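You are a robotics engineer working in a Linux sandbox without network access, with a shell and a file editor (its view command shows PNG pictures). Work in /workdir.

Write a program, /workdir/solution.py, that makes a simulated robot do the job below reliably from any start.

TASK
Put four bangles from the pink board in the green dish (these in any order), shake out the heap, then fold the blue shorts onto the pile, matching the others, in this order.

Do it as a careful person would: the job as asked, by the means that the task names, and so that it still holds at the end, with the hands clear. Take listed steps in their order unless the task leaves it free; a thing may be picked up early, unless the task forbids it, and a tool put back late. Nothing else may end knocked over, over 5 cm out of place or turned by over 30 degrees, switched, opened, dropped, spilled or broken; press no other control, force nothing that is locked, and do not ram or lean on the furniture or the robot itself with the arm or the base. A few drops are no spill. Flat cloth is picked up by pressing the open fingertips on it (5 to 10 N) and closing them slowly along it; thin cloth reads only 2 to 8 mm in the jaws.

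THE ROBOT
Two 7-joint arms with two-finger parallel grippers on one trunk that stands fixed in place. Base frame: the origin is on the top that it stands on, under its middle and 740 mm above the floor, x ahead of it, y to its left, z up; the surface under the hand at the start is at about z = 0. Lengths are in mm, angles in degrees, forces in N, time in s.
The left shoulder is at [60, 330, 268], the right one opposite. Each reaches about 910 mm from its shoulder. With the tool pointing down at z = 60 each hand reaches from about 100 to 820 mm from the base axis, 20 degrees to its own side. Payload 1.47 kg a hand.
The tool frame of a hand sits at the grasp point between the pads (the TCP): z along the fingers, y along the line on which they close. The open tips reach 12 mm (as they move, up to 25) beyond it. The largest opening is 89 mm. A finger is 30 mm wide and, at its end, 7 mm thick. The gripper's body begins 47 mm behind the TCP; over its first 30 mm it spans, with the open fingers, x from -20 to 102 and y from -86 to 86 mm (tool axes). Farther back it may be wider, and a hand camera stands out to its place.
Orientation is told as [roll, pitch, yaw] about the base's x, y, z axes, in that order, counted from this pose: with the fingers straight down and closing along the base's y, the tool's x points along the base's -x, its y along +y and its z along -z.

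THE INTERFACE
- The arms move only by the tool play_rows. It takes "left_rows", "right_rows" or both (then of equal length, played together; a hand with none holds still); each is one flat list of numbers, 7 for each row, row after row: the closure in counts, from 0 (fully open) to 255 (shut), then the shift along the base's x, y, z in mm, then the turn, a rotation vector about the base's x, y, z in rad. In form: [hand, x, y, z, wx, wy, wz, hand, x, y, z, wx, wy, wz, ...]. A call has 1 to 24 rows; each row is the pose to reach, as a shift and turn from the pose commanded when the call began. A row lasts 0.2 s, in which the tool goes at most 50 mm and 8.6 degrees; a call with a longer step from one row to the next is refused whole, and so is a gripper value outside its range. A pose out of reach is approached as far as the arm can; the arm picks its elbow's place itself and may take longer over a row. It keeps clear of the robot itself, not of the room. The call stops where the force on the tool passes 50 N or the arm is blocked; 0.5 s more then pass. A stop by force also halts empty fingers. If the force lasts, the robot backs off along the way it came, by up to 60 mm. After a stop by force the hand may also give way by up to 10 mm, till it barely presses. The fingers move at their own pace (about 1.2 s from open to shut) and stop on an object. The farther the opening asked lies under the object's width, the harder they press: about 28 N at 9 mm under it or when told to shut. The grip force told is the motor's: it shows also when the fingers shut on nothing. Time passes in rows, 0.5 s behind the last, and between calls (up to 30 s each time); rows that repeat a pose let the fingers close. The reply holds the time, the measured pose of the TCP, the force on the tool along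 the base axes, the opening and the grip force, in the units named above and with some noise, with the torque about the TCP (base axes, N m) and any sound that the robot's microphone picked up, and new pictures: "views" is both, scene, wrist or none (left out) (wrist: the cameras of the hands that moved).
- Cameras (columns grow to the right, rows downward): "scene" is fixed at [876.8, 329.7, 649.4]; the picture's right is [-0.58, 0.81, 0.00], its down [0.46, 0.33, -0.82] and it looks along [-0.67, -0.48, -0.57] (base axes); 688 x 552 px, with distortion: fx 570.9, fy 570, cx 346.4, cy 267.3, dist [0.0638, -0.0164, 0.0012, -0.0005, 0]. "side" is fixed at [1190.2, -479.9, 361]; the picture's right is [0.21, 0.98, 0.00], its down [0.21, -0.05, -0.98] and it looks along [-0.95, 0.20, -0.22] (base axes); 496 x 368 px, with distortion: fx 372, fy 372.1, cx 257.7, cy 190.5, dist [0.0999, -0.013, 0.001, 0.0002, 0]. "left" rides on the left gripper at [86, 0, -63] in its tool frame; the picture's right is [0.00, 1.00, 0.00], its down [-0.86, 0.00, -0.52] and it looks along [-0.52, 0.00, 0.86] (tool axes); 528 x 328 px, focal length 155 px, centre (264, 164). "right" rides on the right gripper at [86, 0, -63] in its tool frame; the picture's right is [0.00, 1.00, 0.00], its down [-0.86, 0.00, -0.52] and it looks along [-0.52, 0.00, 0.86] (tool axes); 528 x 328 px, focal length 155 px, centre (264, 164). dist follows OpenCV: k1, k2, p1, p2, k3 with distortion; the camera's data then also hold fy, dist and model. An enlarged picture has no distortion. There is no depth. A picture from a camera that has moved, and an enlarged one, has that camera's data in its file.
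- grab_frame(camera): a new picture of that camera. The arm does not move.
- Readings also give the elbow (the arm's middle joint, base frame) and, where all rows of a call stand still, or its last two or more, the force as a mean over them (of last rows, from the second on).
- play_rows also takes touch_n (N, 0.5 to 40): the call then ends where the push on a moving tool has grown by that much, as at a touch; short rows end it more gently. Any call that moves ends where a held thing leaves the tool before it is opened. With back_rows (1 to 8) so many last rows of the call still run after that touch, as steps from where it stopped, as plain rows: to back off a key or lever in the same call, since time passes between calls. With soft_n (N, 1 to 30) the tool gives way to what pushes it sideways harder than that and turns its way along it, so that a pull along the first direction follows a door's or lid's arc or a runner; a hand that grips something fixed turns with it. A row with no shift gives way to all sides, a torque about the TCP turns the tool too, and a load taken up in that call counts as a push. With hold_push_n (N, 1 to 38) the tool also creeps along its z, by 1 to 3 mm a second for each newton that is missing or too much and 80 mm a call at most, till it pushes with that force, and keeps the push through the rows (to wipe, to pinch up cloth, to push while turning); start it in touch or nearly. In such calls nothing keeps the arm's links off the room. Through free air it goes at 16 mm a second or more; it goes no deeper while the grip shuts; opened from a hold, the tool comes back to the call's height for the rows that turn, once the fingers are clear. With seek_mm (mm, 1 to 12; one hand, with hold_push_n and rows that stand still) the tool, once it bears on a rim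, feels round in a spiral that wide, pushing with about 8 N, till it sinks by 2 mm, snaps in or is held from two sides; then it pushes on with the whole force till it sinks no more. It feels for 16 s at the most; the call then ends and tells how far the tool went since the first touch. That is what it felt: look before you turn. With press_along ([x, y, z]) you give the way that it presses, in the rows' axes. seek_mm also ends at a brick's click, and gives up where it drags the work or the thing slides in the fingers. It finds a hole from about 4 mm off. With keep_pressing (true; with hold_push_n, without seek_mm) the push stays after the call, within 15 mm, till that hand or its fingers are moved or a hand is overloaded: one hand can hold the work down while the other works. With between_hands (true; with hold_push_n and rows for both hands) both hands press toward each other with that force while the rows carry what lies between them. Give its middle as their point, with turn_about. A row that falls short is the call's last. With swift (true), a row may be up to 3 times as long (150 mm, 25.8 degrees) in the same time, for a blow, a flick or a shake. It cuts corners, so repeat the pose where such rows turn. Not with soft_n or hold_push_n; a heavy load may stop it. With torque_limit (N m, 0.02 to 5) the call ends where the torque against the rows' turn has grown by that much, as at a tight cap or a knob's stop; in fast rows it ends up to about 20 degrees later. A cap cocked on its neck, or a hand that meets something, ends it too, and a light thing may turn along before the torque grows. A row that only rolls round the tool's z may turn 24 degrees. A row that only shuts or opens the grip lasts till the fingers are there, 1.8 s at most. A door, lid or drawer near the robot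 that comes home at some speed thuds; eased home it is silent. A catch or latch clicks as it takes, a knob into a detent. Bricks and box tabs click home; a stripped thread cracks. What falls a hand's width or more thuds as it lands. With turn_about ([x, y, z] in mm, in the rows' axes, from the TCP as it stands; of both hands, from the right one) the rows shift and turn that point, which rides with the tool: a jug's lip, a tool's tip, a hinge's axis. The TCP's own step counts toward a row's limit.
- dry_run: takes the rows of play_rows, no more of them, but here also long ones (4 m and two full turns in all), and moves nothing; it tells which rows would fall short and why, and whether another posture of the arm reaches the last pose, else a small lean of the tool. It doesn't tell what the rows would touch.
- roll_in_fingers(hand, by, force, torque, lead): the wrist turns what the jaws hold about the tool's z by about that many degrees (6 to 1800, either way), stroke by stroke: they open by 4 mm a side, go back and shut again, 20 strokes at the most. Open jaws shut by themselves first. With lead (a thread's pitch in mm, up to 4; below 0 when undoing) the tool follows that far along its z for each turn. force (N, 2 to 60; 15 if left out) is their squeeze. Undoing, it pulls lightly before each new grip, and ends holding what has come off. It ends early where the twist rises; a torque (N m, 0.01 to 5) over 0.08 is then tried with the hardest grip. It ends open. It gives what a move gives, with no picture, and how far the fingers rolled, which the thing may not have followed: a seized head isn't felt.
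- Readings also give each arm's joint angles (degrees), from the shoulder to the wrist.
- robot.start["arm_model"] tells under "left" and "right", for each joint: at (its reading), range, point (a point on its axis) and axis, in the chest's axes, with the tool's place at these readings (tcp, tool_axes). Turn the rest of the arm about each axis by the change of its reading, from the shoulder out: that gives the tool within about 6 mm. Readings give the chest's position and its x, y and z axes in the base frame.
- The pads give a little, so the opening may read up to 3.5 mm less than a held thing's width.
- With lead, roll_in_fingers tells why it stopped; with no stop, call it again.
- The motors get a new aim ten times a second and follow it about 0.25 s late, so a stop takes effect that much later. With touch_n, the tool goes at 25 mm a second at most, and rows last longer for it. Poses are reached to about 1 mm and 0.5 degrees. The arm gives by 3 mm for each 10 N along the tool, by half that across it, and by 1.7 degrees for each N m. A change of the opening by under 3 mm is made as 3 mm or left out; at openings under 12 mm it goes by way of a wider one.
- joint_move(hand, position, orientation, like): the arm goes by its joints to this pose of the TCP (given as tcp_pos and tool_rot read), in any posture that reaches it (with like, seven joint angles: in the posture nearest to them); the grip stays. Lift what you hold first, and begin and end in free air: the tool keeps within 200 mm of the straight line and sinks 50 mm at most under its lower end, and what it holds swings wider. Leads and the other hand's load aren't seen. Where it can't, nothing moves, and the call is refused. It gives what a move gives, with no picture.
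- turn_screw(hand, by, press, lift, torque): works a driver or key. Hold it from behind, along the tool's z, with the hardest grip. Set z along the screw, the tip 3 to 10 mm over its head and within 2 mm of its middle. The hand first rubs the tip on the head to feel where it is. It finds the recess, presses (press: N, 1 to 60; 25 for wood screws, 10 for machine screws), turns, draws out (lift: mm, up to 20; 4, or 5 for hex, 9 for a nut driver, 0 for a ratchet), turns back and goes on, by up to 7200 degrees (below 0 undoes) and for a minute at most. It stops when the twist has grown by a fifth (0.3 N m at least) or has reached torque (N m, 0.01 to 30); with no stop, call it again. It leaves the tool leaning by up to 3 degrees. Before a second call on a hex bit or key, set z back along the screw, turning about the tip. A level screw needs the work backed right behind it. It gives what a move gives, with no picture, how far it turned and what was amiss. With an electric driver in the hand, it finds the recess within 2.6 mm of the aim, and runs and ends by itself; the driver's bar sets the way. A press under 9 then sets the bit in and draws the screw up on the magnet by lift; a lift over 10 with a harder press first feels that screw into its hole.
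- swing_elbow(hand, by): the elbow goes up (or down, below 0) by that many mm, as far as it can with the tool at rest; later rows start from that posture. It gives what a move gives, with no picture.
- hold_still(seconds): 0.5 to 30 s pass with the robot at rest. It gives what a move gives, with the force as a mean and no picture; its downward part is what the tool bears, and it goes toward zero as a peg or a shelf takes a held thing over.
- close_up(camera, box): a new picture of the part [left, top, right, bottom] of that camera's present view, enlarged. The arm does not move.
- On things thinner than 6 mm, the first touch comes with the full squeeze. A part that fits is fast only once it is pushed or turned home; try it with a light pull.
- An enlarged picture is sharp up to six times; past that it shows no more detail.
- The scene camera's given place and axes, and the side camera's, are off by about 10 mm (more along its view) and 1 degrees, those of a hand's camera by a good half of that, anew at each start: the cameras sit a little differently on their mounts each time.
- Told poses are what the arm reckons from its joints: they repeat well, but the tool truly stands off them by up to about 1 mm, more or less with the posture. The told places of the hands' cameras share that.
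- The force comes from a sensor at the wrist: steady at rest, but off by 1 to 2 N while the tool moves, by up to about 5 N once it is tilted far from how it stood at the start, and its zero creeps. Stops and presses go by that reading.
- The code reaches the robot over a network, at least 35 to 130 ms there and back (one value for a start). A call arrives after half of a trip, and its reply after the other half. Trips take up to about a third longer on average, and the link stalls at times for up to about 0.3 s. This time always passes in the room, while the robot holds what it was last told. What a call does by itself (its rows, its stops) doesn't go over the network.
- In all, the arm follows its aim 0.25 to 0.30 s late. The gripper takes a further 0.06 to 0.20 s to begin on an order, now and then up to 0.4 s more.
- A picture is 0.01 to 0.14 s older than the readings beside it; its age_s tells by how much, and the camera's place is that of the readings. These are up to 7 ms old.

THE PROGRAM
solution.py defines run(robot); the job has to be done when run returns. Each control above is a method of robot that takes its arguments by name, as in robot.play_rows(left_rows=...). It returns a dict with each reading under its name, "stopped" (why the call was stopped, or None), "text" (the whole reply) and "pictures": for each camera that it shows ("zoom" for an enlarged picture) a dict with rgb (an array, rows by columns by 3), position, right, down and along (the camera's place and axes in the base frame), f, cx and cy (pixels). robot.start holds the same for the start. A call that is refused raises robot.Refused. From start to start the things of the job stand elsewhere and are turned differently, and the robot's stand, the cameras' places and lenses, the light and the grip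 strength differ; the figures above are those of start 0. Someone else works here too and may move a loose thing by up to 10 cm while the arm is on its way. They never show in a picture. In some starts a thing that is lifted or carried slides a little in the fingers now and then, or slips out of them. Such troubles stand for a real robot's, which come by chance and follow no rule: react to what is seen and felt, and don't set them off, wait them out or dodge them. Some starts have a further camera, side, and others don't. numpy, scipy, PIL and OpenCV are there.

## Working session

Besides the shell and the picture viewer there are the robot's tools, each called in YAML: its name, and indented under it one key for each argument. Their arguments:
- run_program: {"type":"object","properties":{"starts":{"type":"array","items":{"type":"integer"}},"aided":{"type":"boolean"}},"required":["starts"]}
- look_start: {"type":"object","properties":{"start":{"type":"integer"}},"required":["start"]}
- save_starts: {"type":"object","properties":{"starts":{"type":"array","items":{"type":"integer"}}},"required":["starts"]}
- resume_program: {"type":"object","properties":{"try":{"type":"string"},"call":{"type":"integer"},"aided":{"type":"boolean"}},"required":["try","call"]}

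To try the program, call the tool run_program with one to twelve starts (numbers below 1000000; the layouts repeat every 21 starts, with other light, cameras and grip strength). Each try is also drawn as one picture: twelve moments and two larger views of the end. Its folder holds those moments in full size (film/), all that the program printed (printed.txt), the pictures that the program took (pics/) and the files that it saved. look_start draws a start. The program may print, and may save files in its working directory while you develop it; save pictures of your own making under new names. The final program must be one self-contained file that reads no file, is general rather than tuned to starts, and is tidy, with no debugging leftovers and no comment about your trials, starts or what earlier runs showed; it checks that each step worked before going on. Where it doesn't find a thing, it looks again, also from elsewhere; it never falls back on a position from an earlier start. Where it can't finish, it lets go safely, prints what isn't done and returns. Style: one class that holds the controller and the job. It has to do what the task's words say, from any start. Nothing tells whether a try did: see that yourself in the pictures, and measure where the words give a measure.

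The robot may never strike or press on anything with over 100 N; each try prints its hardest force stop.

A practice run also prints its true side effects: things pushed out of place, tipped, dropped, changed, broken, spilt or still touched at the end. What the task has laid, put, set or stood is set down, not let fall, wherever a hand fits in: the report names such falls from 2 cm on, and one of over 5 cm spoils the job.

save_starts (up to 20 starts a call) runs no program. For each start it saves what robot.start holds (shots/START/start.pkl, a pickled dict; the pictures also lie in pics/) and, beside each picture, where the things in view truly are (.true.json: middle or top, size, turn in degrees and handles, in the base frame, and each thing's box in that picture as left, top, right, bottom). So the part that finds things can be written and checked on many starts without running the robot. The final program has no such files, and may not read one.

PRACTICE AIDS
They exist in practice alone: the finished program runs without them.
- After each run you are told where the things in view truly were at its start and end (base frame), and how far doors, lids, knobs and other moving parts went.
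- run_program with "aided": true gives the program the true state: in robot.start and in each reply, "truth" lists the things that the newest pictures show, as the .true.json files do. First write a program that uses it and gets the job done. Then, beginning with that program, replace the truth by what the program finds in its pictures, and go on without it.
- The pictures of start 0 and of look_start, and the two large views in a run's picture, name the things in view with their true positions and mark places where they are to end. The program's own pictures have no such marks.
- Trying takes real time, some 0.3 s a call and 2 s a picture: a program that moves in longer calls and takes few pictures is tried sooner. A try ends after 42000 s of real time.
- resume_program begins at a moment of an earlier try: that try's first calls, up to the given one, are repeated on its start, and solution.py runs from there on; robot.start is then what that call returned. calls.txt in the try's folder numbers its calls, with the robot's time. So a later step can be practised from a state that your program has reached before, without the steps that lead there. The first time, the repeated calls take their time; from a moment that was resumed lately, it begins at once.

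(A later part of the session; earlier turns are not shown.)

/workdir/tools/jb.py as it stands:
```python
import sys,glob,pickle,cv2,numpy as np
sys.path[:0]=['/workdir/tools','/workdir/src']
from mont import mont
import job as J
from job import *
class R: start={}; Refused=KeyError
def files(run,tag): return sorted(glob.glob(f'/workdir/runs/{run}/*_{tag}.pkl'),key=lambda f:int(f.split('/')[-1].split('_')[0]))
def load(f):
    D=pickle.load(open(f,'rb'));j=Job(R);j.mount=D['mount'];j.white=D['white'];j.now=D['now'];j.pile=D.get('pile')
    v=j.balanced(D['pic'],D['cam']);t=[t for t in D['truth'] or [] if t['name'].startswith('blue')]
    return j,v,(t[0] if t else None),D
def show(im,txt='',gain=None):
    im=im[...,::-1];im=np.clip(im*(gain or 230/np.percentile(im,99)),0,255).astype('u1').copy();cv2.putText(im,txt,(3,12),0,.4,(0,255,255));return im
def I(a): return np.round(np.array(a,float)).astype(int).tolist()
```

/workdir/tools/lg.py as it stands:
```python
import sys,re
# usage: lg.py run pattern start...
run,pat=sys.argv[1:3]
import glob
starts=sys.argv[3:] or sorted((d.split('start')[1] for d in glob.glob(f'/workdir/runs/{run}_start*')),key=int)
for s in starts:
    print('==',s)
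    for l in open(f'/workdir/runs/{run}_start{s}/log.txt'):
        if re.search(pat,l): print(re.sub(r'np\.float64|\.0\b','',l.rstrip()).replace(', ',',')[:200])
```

run_program:
  starts: [21,22,25,27,31,32,33,34,35,36,37,38]

```text
start 21: the program ran to its end; ended at 386 s after 217 calls; force stops 0; side effects: none; picture: runs/052_start21/film.png
truly, at the start (base frame, mm): bangle middle [531.0, -172.0, 14.0], turned 71.0 degrees; keep dish top [488.0, 99.0, 10.0], turned 86.0 degrees; bangle middle [431.0, -35.0, 15.0], turned -94.0 degrees; bangle middle [530.0, -62.0, 15.0], turned 27.0 degrees; bangle middle [430.0, -318.0, 9.0], turned 39.0 degrees; blue denim shorts middle [187.0, -687.0, 33.0], its own corners (two of the hem, then the upper outer ends) [[115.0, -749.0, 1.0], [232.0, -732.0, 1.0], [238.0, -666.0, 3.0], [64.0, -624.0, 6.0]], the middle of its top edge [225.0, -589.0, 1.0], 24% lying open; green dish middle [488.0, 99.0, 19.0], turned 86.0 degrees; pink board middle [330.0, 19.0, 3.0], turned 86.0 degrees; folded cream shorts middle [245.0, 32.0, 34.0], turned 88.0 degrees; folded black shorts middle [253.0, 29.0, 15.0], turned 85.0 degrees
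truly, at the end (base frame, mm): bangle middle [521.0, 128.0, 19.0], turned -135.0 degrees; keep dish top [488.0, 99.0, 10.0], turned 86.0 degrees; bangle middle [458.0, 132.0, 19.0], turned 32.0 degrees; bangle middle [517.0, 66.0, 19.0], turned 70.0 degrees; bangle middle [455.0, 69.0, 19.0], turned 43.0 degrees; blue denim shorts middle [254.0, 13.0, 57.0], its own corners (two of the hem, then the upper outer ends) [[185.0, 151.0, 75.0], [211.0, 182.0, 48.0], [129.0, 83.0, 69.0], [104.0, 41.0, 51.0]], the middle of its top edge [117.0, -102.0, 70.0], 30% lying open; folded cream shorts middle [245.0, 32.0, 34.0], turned 88.0 degrees; folded black shorts middle [253.0, 29.0, 15.0], turned 85.0 degrees; yellow small plug middle [341.0, 345.0, 6.0], turned 90.0 degrees; yellow wide plug middle [340.0, 405.0, 6.0], turned 90.0 degrees; white small plug middle [339.0, 459.0, 6.0], turned 90.0 degrees; pink board middle [330.0, 19.0, 3.0], turned 86.0 degrees; yellow lead middle [459.0, 375.0, 2.0]; white wide plug middle [340.0, 519.0, 6.0], turned 90.0 degrees; white lead middle [460.0, 489.0, 2.0]
truly, parts that move: pink mailer front wall turns from 90 (shut) to 0 (open) degrees: 0 at the start, 0 to 0 on the way, 0 at the end; pink mailer left front ear turns from 90 (shut) to 0 (open) degrees: -0 at the start, -0 to -0 on the way, -0 at the end; pink mailer right front ear turns from 90 (shut) to 0 (open) degrees: -0 at the start, -0 to -0 on the way, -0 at the end; pink mailer left outer wall turns from 90 (shut) to 0 (open) degrees: 0 at the start, 0 to 0 on the way, 0 at the end

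start 22: the program ran to its end; ended at 327 s after 202 calls; force stops 0; side effects: none; picture: runs/052_start22/film.png
truly, at the start (base frame, mm): bangle middle [553.0, -103.0, 13.0], turned 87.0 degrees; keep dish top [471.0, 159.0, 10.0], turned 89.0 degrees; bangle middle [424.0, -61.0, 15.0], turned -91.0 degrees; bangle middle [507.0, 18.0, 15.0], turned -91.0 degrees; bangle middle [421.0, 22.0, 15.0], turned -91.0 degrees; blue denim shorts middle [241.0, -706.0, 33.0], its own corners (two of the hem, then the upper outer ends) [[173.0, -774.0, 1.0], [288.0, -748.0, 1.0], [290.0, -682.0, 3.0], [114.0, -652.0, 6.0]], the middle of its top edge [272.0, -606.0, 1.0], 24% lying open; green dish middle [471.0, 159.0, 19.0], turned 89.0 degrees; pink board middle [318.0, 71.0, 3.0], turned 89.0 degrees; folded cream shorts middle [232.0, 80.0, 34.0], turned 90.0 degrees; folded black shorts middle [242.0, 81.0, 15.0], turned 88.0 degrees
truly, at the end (base frame, mm): bangle middle [504.0, 191.0, 19.0], turned -92.0 degrees; keep dish top [471.0, 159.0, 10.0], turned 89.0 degrees; bangle middle [441.0, 191.0, 19.0], turned -106.0 degrees; bangle middle [503.0, 129.0, 19.0], turned -43.0 degrees; bangle middle [440.0, 130.0, 19.0], turned 81.0 degrees; blue denim shorts middle [241.0, 57.0, 55.0], its own corners (two of the hem, then the upper outer ends) [[152.0, 188.0, 68.0], [188.0, 225.0, 47.0], [121.0, 121.0, 88.0], [91.0, 76.0, 51.0]], the middle of its top edge [105.0, -55.0, 67.0], 30% lying open; folded cream shorts middle [233.0, 80.0, 34.0], turned 90.0 degrees; folded black shorts middle [242.0, 81.0, 15.0], turned 88.0 degrees; yellow small plug middle [341.0, 395.0, 6.0], turned 90.0 degrees; yellow wide plug middle [340.0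, 455.0, 6.0], turned 90.0 degrees; pink board middle [318.0, 71.0, 3.0], turned 89.0 degrees; yellow lead middle [459.0, 425.0, 2.0]; white small plug middle [339.0, 509.0, 6.0], turned 90.0 degrees; green dish middle [471.0, 159.0, 19.0], turned 89.0 degrees; white wide plug middle [340.0, 569.0, 6.0], turned 90.0 degrees
truly, parts that move: pink mailer front wall turns from 90 (shut) to 0 (open) degrees: 0 at the start, 0 to 0 on the way, 0 at the end

start 25: the program ran to its end; ended at 328 s after 213 calls; force stops 0; side effects: none; picture: runs/052_start25/film.png
truly, at the start (base frame, mm): bangle middle [429.0, -249.0, 9.0], turned 140.0 degrees; keep dish top [464.0, 177.0, 10.0], turned 94.0 degrees; bangle middle [521.0, -43.0, 15.0], turned -86.0 degrees; bangle middle [425.0, 36.0, 15.0], turned -86.0 degrees; bangle middle [547.0, 45.0, 15.0], turned -112.0 degrees; blue denim shorts middle [115.0, -661.0, 33.0], its own corners (two of the hem, then the upper outer ends) [[43.0, -723.0, 1.0], [160.0, -706.0, 1.0], [166.0, -640.0, 3.0], [-8.0, -598.0, 6.0]], the middle of its top edge [153.0, -563.0, 1.0], 24% lying open; folded cream shorts middle [232.0, 79.0, 34.0], turned 95.0 degrees; folded black shorts middle [241.0, 85.0, 15.0], turned 92.0 degrees; pink board middle [318.0, 77.0, 3.0], turned 94.0 degrees; green dish middle [464.0, 177.0, 19.0], turned 94.0 degrees
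truly, at the end (base frame, mm): bangle middle [495.0, 211.0, 19.0], turned -133.0 degrees; keep dish top [464.0, 177.0, 10.0], turned 94.0 degrees; bangle middle [433.0, 207.0, 19.0], turned -110.0 degrees; bangle middle [437.0, 145.0, 19.0], turned -86.0 degrees; bangle middle [500.0, 150.0, 19.0], turned 148.0 degrees; blue denim shorts middle [244.0, 60.0, 57.0], its own corners (two of the hem, then the upper outer ends) [[164.0, 206.0, 79.0], [189.0, 198.0, 45.0], [131.0, 106.0, 89.0], [93.0, 64.0, 51.0]], the middle of its top edge [132.0, -70.0, 68.0], 28% lying open; folded cream shorts middle [232.0, 80.0, 34.0], turned 95.0 degrees; folded black shorts middle [241.0, 85.0, 15.0], turned 92.0 degrees; yellow small plug middle [341.0, 395.0, 6.0], turned 90.0 degrees; yellow wide plug middle [340.0, 455.0, 6.0], turned 90.0 degrees; pink board middle [318.0, 77.0, 3.0], turned 94.0 degrees; yellow lead middle [459.0, 425.0, 2.0]; white small plug middle [339.0, 509.0, 6.0], turned 90.0 degrees; green dish middle [464.0, 177.0, 19.0], turned 94.0 degrees; white wide plug middle [340.0, 569.0, 6.0], turned 90.0 degrees

start 27: the program ran to its end; ended at 357 s after 211 calls; force stops 0; side effects: none; picture: runs/052_start27/film.png
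truly, at the start (base frame, mm): bangle middle [564.0, 55.0, 15.0], turned 175.0 degrees; keep dish top [479.0, 171.0, 10.0], turned 93.0 degrees; bangle middle [533.0, -50.0, 15.0], turned -87.0 degrees; bangle middle [414.0, -273.0, 9.0], turned -2.0 degrees; bangle middle [438.0, 31.0, 15.0], turned -87.0 degrees; blue denim shorts middle [98.0, -720.0, 33.0], its own corners (two of the hem, then the upper outer ends) [[54.0, -805.0, 1.0], [156.0, -746.0, 1.0], [137.0, -682.0, 3.0], [-40.0, -708.0, 6.0]], the middle of its top edge [97.0, -615.0, 1.0], 24% lying open; pink board middle [331.0, 74.0, 3.0], turned 93.0 degrees; green dish middle [479.0, 171.0, 19.0], turned 93.0 degrees; folded cream shorts middle [245.0, 77.0, 34.0], turned 94.0 degrees; folded black shorts middle [254.0, 83.0, 15.0], turned 91.0 degrees
truly, at the end (base frame, mm): bangle middle [509.0, 204.0, 19.0], turned 179.0 degrees; keep dish top [479.0, 171.0, 10.0], turned 93.0 degrees; bangle middle [446.0, 201.0, 19.0], turned -82.0 degrees; bangle middle [512.0, 142.0, 19.0], turned -91.0 degrees; bangle middle [451.0, 139.0, 19.0], turned 2.0 degrees; blue denim shorts middle [254.0, 61.0, 57.0], its own corners (two of the hem, then the upper outer ends) [[168.0, 216.0, 61.0], [204.0, 158.0, 45.0], [136.0, 102.0, 86.0], [104.0, 89.0, 56.0]], the middle of its top edge [137.0, -74.0, 68.0], 29% lying open; folded cream shorts middle [246.0, 77.0, 34.0], turned 94.0 degrees; folded black shorts middle [254.0, 83.0, 15.0], turned 91.0 degrees; yellow small plug middle [341.0, 395.0, 6.0], turned 90.0 degrees; yellow wide plug middle [340.0, 455.0, 6.0], turned 90.0 degrees; pink board middle [331.0, 74.0, 3.0], turned 93.0 degrees; yellow lead middle [459.0, 425.0, 2.0]; white small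 plug middle [339.0, 509.0, 6.0], turned 90.0 degrees; green dish middle [479.0, 171.0, 19.0], turned 93.0 degrees; white wide plug middle [340.0, 569.0, 6.0], turned 90.0 degrees
truly, parts that move: pink mailer front wall turns from 90 (shut) to 0 (open) degrees: 0 at the start, 0 to 0 on the way, 0 at the end; pink mailer right front ear turns from 90 (shut) to 0 (open) degrees: -0 at the start, -0 to -0 on the way, -0 at the end; pink mailer left front ear turns from 90 (shut) to 0 (open) degrees: -0 at the start, -0 to -0 on the way, -0 at the end

start 31: the program ran to its end; ended at 307 s after 199 calls; force stops 0; side effects: none; picture: runs/052_start31/film.png
truly, at the start (base frame, mm): bangle middle [412.0, -311.0, 9.0], turned -72.0 degrees; keep dish top [497.0, 123.0, 10.0], turned 89.0 degrees; bangle middle [447.0, -14.0, 15.0], turned -91.0 degrees; bangle middle [537.0, -101.0, 15.0], turned -91.0 degrees; bangle middle [546.0, -4.0, 15.0], turned 18.0 degrees; blue denim shorts middle [196.0, -817.0, 30.0], its own corners (two of the hem, then the upper outer ends) [[136.0, -885.0, -12.0], [248.0, -853.0, 1.0], [243.0, -786.0, 3.0], [64.0, -775.0, 6.0]], the middle of its top edge [218.0, -713.0, 1.0], 24% lying open; folded cream shorts middle [258.0, 44.0, 34.0], turned 90.0 degrees; folded black shorts middle [268.0, 45.0, 15.0], turned 88.0 degrees; pink board middle [344.0, 35.0, 3.0], turned 89.0 degrees; green dish middle [497.0, 123.0, 19.0], turned 89.0 degrees
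truly, at the end (base frame, mm): bangle middle [530.0, 155.0, 19.0], turned 18.0 degrees; keep dish top [497.0, 123.0, 10.0], turned 89.0 degrees; bangle middle [469.0, 155.0, 19.0], turned -89.0 degrees; bangle middle [530.0, 93.0, 19.0], turned -89.0 degrees; bangle middle [467.0, 94.0, 19.0], turned -70.0 degrees; blue denim shorts middle [269.0, 28.0, 55.0], its own corners (two of the hem, then the upper outer ends) [[189.0, 176.0, 68.0], [232.0, 181.0, 45.0], [138.0, 92.0, 65.0], [122.0, 54.0, 53.0]], the middle of its top edge [133.0, -83.0, 76.0], 30% lying open; folded cream shorts middle [259.0, 44.0, 34.0], turned 90.0 degrees; folded black shorts middle [268.0, 45.0, 15.0], turned 88.0 degrees; yellow small plug middle [341.0, 345.0, 6.0], turned 90.0 degrees; yellow wide plug middle [340.0, 405.0, 6.0], turned 90.0 degrees; white small plug middle [339.0, 459.0, 6.0], turned 90.0 degrees; pink board middle [344.0, 35.0, 3.0], turned 89.0 degrees; yellow lead middle [459.0, 375.0, 2.0]; white wide plug middle [340.0, 519.0, 6.0], turned 90.0 degrees; white lead middle [460.0, 489.0, 2.0]

start 32: the program ran to its end; ended at 298 s after 198 calls; force stops 0; side effects: none; picture: runs/052_start32/film.png
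truly, at the start (base frame, mm): bangle middle [462.0, -340.0, 9.0], turned 117.0 degrees; keep dish top [461.0, 50.0, 10.0], turned 93.0 degrees; bangle middle [547.0, -88.0, 15.0], turned -128.0 degrees; bangle middle [421.0, -91.0, 15.0], turned -87.0 degrees; bangle middle [550.0, -183.0, 15.0], turned -141.0 degrees; blue denim shorts middle [230.0, -821.0, 33.0], its own corners (two of the hem, then the upper outer ends) [[180.0, -903.0, 1.0], [286.0, -851.0, 1.0], [272.0, -786.0, 3.0], [93.0, -800.0, 6.0]], the middle of its top edge [236.0, -717.0, 1.0], 24% lying open; folded cream shorts middle [229.0, -47.0, 34.0], turned 95.0 degrees; pink board middle [315.0, -49.0, 3.0], turned 93.0 degrees; folded black shorts middle [237.0, -41.0, 15.0], turned 92.0 degrees; green dish middle [461.0, 50.0, 19.0], turned 93.0 degrees
truly, at the end (base frame, mm): bangle middle [492.0, 84.0, 19.0], turned -131.0 degrees; keep dish top [461.0, 50.0, 10.0], turned 93.0 degrees; bangle middle [430.0, 81.0, 19.0], turned -130.0 degrees; bangle middle [496.0, 22.0, 19.0], turned -142.0 degrees; bangle middle [433.0, 18.0, 19.0], turned 118.0 degrees; blue denim shorts middle [238.0, -64.0, 55.0], its own corners (two of the hem, then the upper outer ends) [[147.0, 76.0, 71.0], [171.0, 83.0, 45.0], [112.0, -21.0, 96.0], [90.0, -55.0, 57.0]], the middle of its top edge [107.0, -188.0, 66.0], 30% lying open; folded cream shorts middle [229.0, -47.0, 34.0], turned 95.0 degrees; folded black shorts middle [237.0, -41.0, 15.0], turned 92.0 degrees; yellow wide plug middle [340.0, 355.0, 6.0], turned 90.0 degrees; yellow small plug middle [341.0, 295.0, 6.0], turned 90.0 degrees; white small plug middle [339.0, 409.0, 6.0], turned 90.0 degrees; yellow lead middle [459.0, 325.0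, 2.0]; white wide plug middle [340.0, 469.0, 6.0], turned 90.0 degrees; pink board middle [315.0, -49.0, 3.0], turned 93.0 degrees; white lead middle [460.0, 439.0, 2.0]; wiring chart middle [94.0, 623.0, 172.0], turned 89.0 degrees
truly, parts that move: pink mailer front wall turns from 90 (shut) to 0 (open) degrees: 0 at the start, 0 to 0 on the way, 0 at the end; pink mailer left front ear turns from 90 (shut) to 0 (open) degrees: -0 at the start, -0 to -0 on the way, -0 at the end; pink mailer right front ear turns from 90 (shut) to 0 (open) degrees: -0 at the start, -0 to -0 on the way, -0 at the end

start 33: the program ran to its end; ended at 363 s after 221 calls; force stops 0; side effects: none; picture: runs/052_start33/film.png
truly, at the start (base frame, mm): bangle middle [531.0, -229.0, 15.0], turned 29.0 degrees; keep dish top [495.0, 10.0, 10.0], turned 88.0 degrees; bangle middle [419.0, -339.0, 9.0], turned -60.0 degrees; bangle middle [582.0, -120.0, 15.0], turned -165.0 degrees; bangle middle [442.0, -126.0, 15.0], turned -92.0 degrees; blue denim shorts middle [220.0, -822.0, 33.0], its own corners (two of the hem, then the upper outer ends) [[132.0, -859.0, 1.0], [249.0, -879.0, 1.0], [275.0, -817.0, 3.0], [122.0, -725.0, 6.0]], the middle of its top edge [287.0, -741.0, 1.0], 24% lying open; green dish middle [495.0, 10.0, 19.0], turned 88.0 degrees; pink board middle [340.0, -75.0, 3.0], turned 88.0 degrees; folded cream shorts middle [254.0, -65.0, 34.0], turned 90.0 degrees; folded black shorts middle [264.0, -65.0, 15.0], turned 87.0 degrees
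truly, at the end (base frame, mm): bangle middle [527.0, 42.0, 19.0], turned -128.0 degrees; keep dish top [495.0, 10.0, 10.0], turned 88.0 degrees; bangle middle [464.0, 42.0, 19.0], turned -158.0 degrees; bangle middle [526.0, -21.0, 19.0], turned 22.0 degrees; bangle middle [463.0, -20.0, 19.0], turned -57.0 degrees; blue denim shorts middle [265.0, -85.0, 56.0], its own corners (two of the hem, then the upper outer ends) [[200.0, 79.0, 67.0], [234.0, 57.0, 45.0], [128.0, -23.0, 67.0], [112.0, -69.0, 56.0]], the middle of its top edge [134.0, -205.0, 64.0], 30% lying open; folded cream shorts middle [255.0, -65.0, 34.0], turned 90.0 degrees; folded black shorts middle [264.0, -65.0, 15.0], turned 87.0 degrees; yellow wide plug middle [340.0, 355.0, 6.0], turned 90.0 degrees; yellow small plug middle [341.0, 295.0, 6.0], turned 90.0 degrees; white small plug middle [339.0, 409.0, 6.0], turned 90.0 degrees; white wide plug middle [340.0, 469.0, 6.0], turned 90.0 degrees; yellow lead middle [459.0, 325.0, 2.0]; pink board middle [340.0, -75.0, 3.0], turned 88.0 degrees; white lead middle [460.0, 439.0, 2.0]

start 34: the program ran to its end; ended at 340 s after 228 calls; force stops 0; side effects: none; picture: runs/052_start34/film.png
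truly, at the start (base frame, mm): bangle middle [427.0, 5.0, 15.0], turned -83.0 degrees; keep dish top [458.0, 148.0, 10.0], turned 97.0 degrees; bangle middle [528.0, -68.0, 15.0], turned -83.0 degrees; bangle middle [482.0, -272.0, 9.0], turned -159.0 degrees; bangle middle [531.0, 20.0, 15.0], turned 166.0 degrees; blue denim shorts middle [137.0, -642.0, 33.0], its own corners (two of the hem, then the upper outer ends) [[80.0, -719.0, 1.0], [191.0, -677.0, 1.0], [182.0, -611.0, 3.0], [3.0, -608.0, 6.0]], the middle of its top edge [153.0, -539.0, 1.0], 24% lying open; green dish middle [458.0, 148.0, 19.0], turned 97.0 degrees; pink board middle [318.0, 39.0, 3.0], turned 97.0 degrees; folded cream shorts middle [232.0, 36.0, 34.0], turned 98.0 degrees; folded black shorts middle [240.0, 38.0, 15.0], turned 96.0 degrees
truly, at the end (base frame, mm): bangle middle [486.0, 182.0, 19.0], turned -126.0 degrees; keep dish top [458.0, 148.0, 10.0], turned 97.0 degrees; bangle middle [423.0, 174.0, 19.0], turned 171.0 degrees; bangle middle [494.0, 121.0, 19.0], turned -85.0 degrees; bangle middle [431.0, 113.0, 19.0], turned -155.0 degrees; blue denim shorts middle [243.0, 20.0, 57.0], its own corners (two of the hem, then the upper outer ends) [[154.0, 142.0, 70.0], [176.0, 177.0, 46.0], [117.0, 62.0, 79.0], [98.0, 27.0, 54.0]], the middle of its top edge [130.0, -118.0, 70.0], 28% lying open; folded cream shorts middle [232.0, 36.0, 34.0], turned 98.0 degrees; folded black shorts middle [240.0, 38.0, 15.0], turned 96.0 degrees; yellow small plug middle [341.0, 395.0, 6.0], turned 90.0 degrees; yellow wide plug middle [340.0, 455.0, 6.0], turned 90.0 degrees; pink board middle [318.0, 40.0, 3.0], turned 97.0 degrees; yellow lead middle [459.0, 425.0, 2.0]; white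 small plug middle [339.0, 509.0, 6.0], turned 90.0 degrees; green dish middle [458.0, 148.0, 19.0], turned 97.0 degrees; white wide plug middle [340.0, 569.0, 6.0], turned 90.0 degrees

start 35: the program ran to its end; ended at 449 s after 316 calls; force stops 0; side effects: none; picture: runs/052_start35/film.png
truly, at the start (base frame, mm): bangle middle [415.0, -108.0, 15.0], turned -94.0 degrees; keep dish top [472.0, 26.0, 10.0], turned 86.0 degrees; bangle middle [448.0, -338.0, 9.0], turned -88.0 degrees; bangle middle [544.0, -106.0, 15.0], turned 93.0 degrees; bangle middle [542.0, -221.0, 14.0], turned 32.0 degrees; blue denim shorts middle [122.0, -752.0, 33.0], its own corners (two of the hem, then the upper outer ends) [[52.0, -817.0, 1.0], [168.0, -797.0, 1.0], [173.0, -730.0, 3.0], [-2.0, -693.0, 6.0]], the middle of its top edge [158.0, -654.0, 1.0], 24% lying open; green dish middle [472.0, 26.0, 19.0], turned 86.0 degrees; pink board middle [315.0, -54.0, 3.0], turned 86.0 degrees; folded cream shorts middle [230.0, -41.0, 34.0], turned 87.0 degrees; folded black shorts middle [238.0, -43.0, 15.0], turned 85.0 degrees; yellow small plug middle [341.0, 295.0, 6.0], turned 90.0 degrees; yellow lead middle [459.0, 325.0, 2.0]
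truly, at the end (base frame, mm): bangle middle [505.0, 56.0, 19.0], turned -131.0 degrees; keep dish top [472.0, 26.0, 10.0], turned 86.0 degrees; bangle middle [444.0, 59.0, 19.0], turned 98.0 degrees; bangle middle [502.0, -7.0, 19.0], turned 30.0 degrees; bangle middle [440.0, -3.0, 19.0], turned -86.0 degrees; blue denim shorts middle [211.0, -546.0, 18.0], its own corners (two of the hem, then the upper outer ends) [[255.0, -501.0, 2.0], [496.0, -542.0, 2.0], [118.0, -472.0, 1.0], [-32.0, -669.0, 12.0]], the middle of its top edge [59.0, -534.0, 1.0], 42% lying open; yellow wide plug middle [340.0, 355.0, 6.0], turned 90.0 degrees; yellow small plug middle [341.0, 295.0, 6.0], turned 90.0 degrees; white small plug middle [339.0, 409.0, 6.0], turned 90.0 degrees; yellow lead middle [459.0, 325.0, 2.0]; white wide plug middle [340.0, 469.0, 6.0], turned 90.0 degrees; white lead middle [460.0, 439.0, 2.0]; wiring chart middle [100.0, 610.0, 172.0], turned 90.0 degrees
truly, parts that move: pink mailer front wall turns from 90 (shut) to 0 (open) degrees: 0 at the start, 0 to 0 on the way, 0 at the end; pink mailer left front ear turns from 90 (shut) to 0 (open) degrees: -0 at the start, -0 to -0 on the way, -0 at the end; pink mailer right front ear turns from 90 (shut) to 0 (open) degrees: -0 at the start, -0 to -0 on the way, -0 at the end

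start 36: the program ran to its end; ended at 337 s after 202 calls; force stops 0; side effects: none; picture: runs/052_start36/film.png
truly, at the start (base frame, mm): bangle middle [551.0, -183.0, 15.0], turned -119.0 degrees; keep dish top [475.0, 39.0, 10.0], turned 91.0 degrees; bangle middle [479.0, -325.0, 9.0], turned 141.0 degrees; bangle middle [515.0, -100.0, 15.0], turned -89.0 degrees; bangle middle [429.0, -100.0, 15.0], turned -89.0 degrees; blue denim shorts middle [214.0, -847.0, 32.0], its own corners (two of the hem, then the upper outer ends) [[151.0, -919.0, 2.0], [265.0, -885.0, 1.0], [262.0, -819.0, 3.0], [84.0, -802.0, 6.0]], the middle of its top edge [239.0, -745.0, 1.0], 24% lying open; folded cream shorts middle [239.0, -47.0, 34.0], turned 92.0 degrees; folded black shorts middle [248.0, -44.0, 15.0], turned 89.0 degrees; pink board middle [324.0, -53.0, 3.0], turned 91.0 degrees; green dish middle [475.0, 39.0, 19.0], turned 91.0 degrees
truly, at the end (base frame, mm): bangle middle [508.0, 71.0, 19.0], turned -134.0 degrees; keep dish top [475.0, 39.0, 10.0], turned 91.0 degrees; bangle middle [446.0, 70.0, 19.0], turned -117.0 degrees; bangle middle [508.0, 7.0, 19.0], turned -120.0 degrees; bangle middle [446.0, 7.0, 19.0], turned 145.0 degrees; blue denim shorts middle [252.0, -63.0, 56.0], its own corners (two of the hem, then the upper outer ends) [[194.0, 96.0, 73.0], [209.0, 80.0, 45.0], [112.0, -11.0, 75.0], [96.0, -52.0, 56.0]], the middle of its top edge [117.0, -184.0, 67.0], 29% lying open; folded cream shorts middle [239.0, -47.0, 34.0], turned 92.0 degrees; folded black shorts middle [248.0, -44.0, 15.0], turned 89.0 degrees; yellow wide plug middle [340.0, 355.0, 6.0], turned 90.0 degrees; yellow small plug middle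 [341.0, 295.0, 6.0], turned 90.0 degrees; white small plug middle [339.0, 409.0, 6.0], turned 90.0 degrees; yellow lead middle [459.0, 325.0, 2.0]; white wide plug middle [340.0, 469.0, 6.0], turned 90.0 degrees; pink board middle [324.0, -53.0, 3.0], turned 91.0 degrees; white lead middle [460.0, 439.0, 2.0]

start 37: the program ran to its end; ended at 309 s after 200 calls; force stops 0; side effects: none; picture: runs/052_start37/film.png
truly, at the start (base frame, mm): bangle middle [429.0, 38.0, 15.0], turned -86.0 degrees; keep dish top [467.0, 179.0, 10.0], turned 94.0 degrees; bangle middle [515.0, 42.0, 15.0], turned -86.0 degrees; bangle middle [413.0, -258.0, 9.0], turned 119.0 degrees; bangle middle [557.0, -37.0, 15.0], turned -143.0 degrees; blue denim shorts middle [230.0, -715.0, 33.0], its own corners (two of the hem, then the upper outer ends) [[138.0, -740.0, 1.0], [251.0, -775.0, 1.0], [285.0, -718.0, 3.0], [146.0, -605.0, 6.0]], the middle of its top edge [307.0, -644.0, 1.0], 24% lying open; pink board middle [322.0, 79.0, 3.0], turned 94.0 degrees; folded cream shorts middle [236.0, 80.0, 34.0], turned 95.0 degrees; folded black shorts middle [244.0, 84.0, 15.0], turned 93.0 degrees; green dish middle [467.0, 179.0, 19.0], turned 94.0 degrees
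truly, at the end (base frame, mm): bangle middle [497.0, 212.0, 19.0], turned -86.0 degrees; keep dish top [467.0, 179.0, 10.0], turned 94.0 degrees; bangle middle [433.0, 208.0, 19.0], turned -80.0 degrees; bangle middle [500.0, 150.0, 19.0], turned -146.0 degrees; bangle middle [438.0, 146.0, 19.0], turned 123.0 degrees; blue denim shorts middle [242.0, 54.0, 56.0], its own corners (two of the hem, then the upper outer ends) [[144.0, 163.0, 77.0], [178.0, 208.0, 45.0], [111.0, 106.0, 69.0], [91.0, 55.0, 51.0]], the middle of its top edge [127.0, -71.0, 74.0], 29% lying open; folded cream shorts middle [236.0, 80.0, 34.0], turned 95.0 degrees; folded black shorts middle [244.0, 85.0, 15.0], turned 93.0 degrees; yellow small plug middle [341.0, 395.0, 6.0], turned 90.0 degrees; yellow wide plug middle [340.0, 455.0, 6.0], turned 90.0 degrees; pink board middle [322.0, 79.0, 3.0], turned 94.0 degrees; yellow lead middle [459.0, 425.0, 2.0]; white small plug middle [339.0, 509.0, 6.0], turned 90.0 degrees; green dish middle [467.0, 179.0, 19.0], turned 94.0 degrees; white wide plug middle [340.0, 569.0, 6.0], turned 90.0 degrees

start 38: the program ran to its end; ended at 305 s after 199 calls; force stops 0; side effects: none; picture: runs/052_start38/film.png
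truly, at the start (base frame, mm): bangle middle [439.0, -127.0, 15.0], turned -89.0 degrees; keep dish top [479.0, 94.0, 10.0], turned 91.0 degrees; bangle middle [526.0, -128.0, 15.0], turned -89.0 degrees; bangle middle [520.0, -45.0, 15.0], turned -89.0 degrees; bangle middle [434.0, -45.0, 15.0], turned -89.0 degrees; blue denim shorts middle [236.0, -782.0, 33.0], its own corners (two of the hem, then the upper outer ends) [[180.0, -860.0, 2.0], [290.0, -816.0, 1.0], [281.0, -750.0, 3.0], [102.0, -750.0, 6.0]], the middle of its top edge [251.0, -678.0, 1.0], 24% lying open; green dish middle [479.0, 94.0, 19.0], turned 91.0 degrees; pink board middle [329.0, 1.0, 3.0], turned 91.0 degrees; folded cream shorts middle [243.0, 6.0, 34.0], turned 93.0 degrees; folded black shorts middle [252.0, 10.0, 15.0], turned 90.0 degrees
truly, at the end (base frame, mm): bangle middle [511.0, 125.0, 19.0], turned -89.0 degrees; keep dish top [479.0, 94.0, 10.0], turned 91.0 degrees; bangle middle [449.0, 124.0, 19.0], turned -102.0 degrees; bangle middle [511.0, 63.0, 19.0], turned -48.0 degrees; bangle middle [449.0, 62.0, 19.0], turned -91.0 degrees; blue denim shorts middle [250.0, -17.0, 56.0], its own corners (two of the hem, then the upper outer ends) [[180.0, 142.0, 79.0], [186.0, 124.0, 45.0], [124.0, 38.0, 79.0], [100.0, -35.0, 70.0]], the middle of its top edge [129.0, -128.0, 56.0], 30% lying open; folded cream shorts middle [243.0, 6.0, 34.0], turned 93.0 degrees; folded black shorts middle [252.0, 10.0, 15.0], turned 90.0 degrees; yellow small plug middle [341.0, 345.0, 6.0], turned 90.0 degrees; yellow wide plug middle [340.0, 405.0, 6.0], turned 90.0 degrees; white small plug middle [339.0, 459.0, 6.0], turned 90.0 degrees; pink board middle [329.0, 1.0, 3.0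], turned 91.0 degrees; yellow lead middle [459.0, 375.0, 2.0]; white wide plug middle [340.0, 519.0, 6.0], turned 90.0 degrees; white lead middle [460.0, 489.0, 2.0]
```

```bash
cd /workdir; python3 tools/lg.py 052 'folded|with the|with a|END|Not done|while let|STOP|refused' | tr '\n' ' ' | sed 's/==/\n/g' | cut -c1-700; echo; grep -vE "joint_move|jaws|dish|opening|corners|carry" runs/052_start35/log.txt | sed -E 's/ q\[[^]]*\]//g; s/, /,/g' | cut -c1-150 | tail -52
```

```text
 21   folded [2,6,-2,-1] pile [375,-132,38] -2.8 The bangles are in the dish and the shorts lie folded on the pile. 
 22   folded [8,7,-2,-7] pile [370,-76,38] 0.8 The bangles are in the dish and the shorts lie folded on the pile. 
 25   folded [12,4,1,-13] pile [383,-65,38] 5 The bangles are in the dish and the shorts lie folded on the pile. 
 27   folded [10,3,-2,-1] pile [392,-70,38] 4.3 The bangles are in the dish and the shorts lie folded on the pile. 
 31   folded [11,2,-3,-11] pile [397,-112,38] -0.1 The bangles are in the dish and the shorts lie folded on the pile. 
 32   folded [11,3,0,-14] pile [380,-192,38] 4.5 The bangles are in the dish and the shorts lie folded on the pile. 
 33   folded [8,3,5,-9] pile [389,-224,38] -0.6 The bangles are in the dish and the shorts lie folded on the pile. 
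 34   folded [4,2,-4,-7] pile [390,-101,38] 7.8 The bangles are in the dish and the shorts lie folded on the pile. 
 35 with the shorts: the waistband's other end was not caught with the shorts: the waistband's other end was not caught with the shorts: the waistband's other end was not caught with the shorts: the waistband's other end was not caught Not done: folding the shorts onto the pile (no attempt at the shorts came out right). 
 36   folded [11,6,-2,-6] pile [382,-201,38] 1.3 The bangles are in the dish and the shorts lie folded on the pile. 
 37   folded [1,8,6,-16] pile [386,-65,38] 5.9 The bangles are in the dish and the shorts lie folded on the pile. 
 38   folded [5,9,11,-11] pile [387,-145,38] 2.3 The bangles are in the dish and the shorts lie folded on the pile. 

  mount [  0.5   0.  -10.7  -0.2   0.3  -0.1] cpu 0.7
  rings [[546,-103,14],[415,-106,14],[544,-221,14],[449,-339,14]] pile (array([ 358.61288349,-205.23634652,  38.        ]),np.float64(-2.8518745961511
store_bangles #87 t=101 | l p[330,329,380] f[-1,1,0] g88.9/0 | r p[422,-19,170] f[0,0,0] g88.9/0
  shut #101 t=120 | r p[18,-694,28] f[2,-1,7] g8.0/18
pick_corner #101 t=120 | l p[330,329,380] f[0,1,0] g88.9/0 | r p[18,-694,28] f[2,-1,7] g8.0/18
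lift #103 t=125 | l p[330,329,380] f[0,1,0] g88.9/0 | r p[118,-755,620] f[0,0,-3] g3.8/28
  W2 False true None
  W2 False true None
  W2 False true None
  W2 False true None
take_free_corner #135 t=173 | l p[381,-170,220] f[0,0,0] g88.9/0 | r p[420,-420,631] f[0,0,-3] g3.8/28
fold_once #135 t=173 | l p[381,-170,220] f[0,0,0] g88.9/0 | r p[420,-420,631] f[0,0,-3] g3.8/28
with the shorts: the waistband's other end was not caught
put_down #144 t=192 | l p[330,330,380] f[0,0,0] g88.9/0 | r p[-10,-679,200] f[0,0,0] g50.0/0
  shut #157 t=207 | r p[-6,-670,31] f[2,2,7] g8.8/24
pick_corner #157 t=207 | l p[330,330,380] f[0,0,0] g88.9/0 | r p[-6,-670,31] f[2,2,7] g8.8/24
lift #159 t=212 | l p[330,330,380] f[0,0,0] g88.9/0 | r p[293,-592,620] f[0,0,-3] g6.3/18
  W2 False true None
  W2 False true None
  W2 False true None
  W2 False true None
take_free_corner #191 t=256 | l p[380,-169,220] f[0,0,0] g88.9/0 | r p[420,-420,630] f[0,0,-3] g5.9/17
fold_once #191 t=256 | l p[380,-169,220] f[0,0,0] g88.9/0 | r p[420,-420,630] f[0,0,-3] g5.9/17
with the shorts: the waistband's other end was not caught
put_down #200 t=276 | l p[330,330,380] f[0,0,0] g88.9/0 | r p[-10,-679,200] f[0,1,0] g49.7/0
  shut #213 t=291 | r p[-15,-689,31] f[1,0,6] g8.4/27
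pick_corner #213 t=291 | l p[330,330,380] f[0,1,0] g88.9/0 | r p[-15,-689,31] f[1,0,6] g8.4/27
lift #215 t=296 | l p[330,330,380] f[0,1,0] g88.9/0 | r p[273,-607,620] f[0,0,-3] g8.0/24
  W2 False true None
  W2 False true None
  W2 False true None
  W2 False true None
take_free_corner #247 t=341 | l p[380,-170,220] f[0,0,-1] g88.9/0 | r p[420,-420,630] f[0,1,-3] g6.3/21
fold_once #247 t=341 | l p[380,-170,220] f[0,0,-1] g88.9/0 | r p[420,-420,630] f[0,1,-3] g6.3/21
with the shorts: the waistband's other end was not caught
put_down #256 t=360 | l p[330,330,381] f[0,0,0] g88.9/0 | r p[-11,-679,199] f[0,0,0] g50.0/0
  shut #269 t=375 | r p[-24,-690,31] f[2,1,7] g8.8/17
pick_corner #269 t=375 | l p[330,330,380] f[0,0,0] g88.9/0 | r p[-24,-690,31] f[2,1,7] g8.8/17
lift #271 t=380 | l p[330,330,381] f[0,0,0] g88.9/0 | r p[270,-611,620] f[0,0,-4] g7.3/12
  W2 False true None
  W2 False true None
  W2 False true None
  W2 False true None
take_free_corner #303 t=425 | l p[381,-170,221] f[0,0,0] g88.9/0 | r p[420,-420,630] f[0,0,-3] g5.2/28
fold_once #303 t=425 | l p[381,-170,221] f[0,0,0] g88.9/0 | r p[420,-420,630] f[0,0,-3] g5.2/28
with the shorts: the waistband's other end was not caught
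fold_shorts #303 t=425 | l p[381,-170,221] f[0,0,0] g88.9/0 | r p[420,-420,630] f[0,0,-3] g5.2/28
put_down #312 t=445 | l p[331,330,379] f[0,0,0] g88.9/0 | r p[-10,-679,200] f[0,0,0] g49.7/0
Not done: folding the shorts onto the pile (no attempt at the shorts came out right).
```

```bash
cd /workdir && python3 tools/seq.py 0.37 $(for s in 21 22 25 27 31 32 33 34 36 37 38; do echo 052_$s:-5,-3,-1; done)
```

```text
(no output)
```

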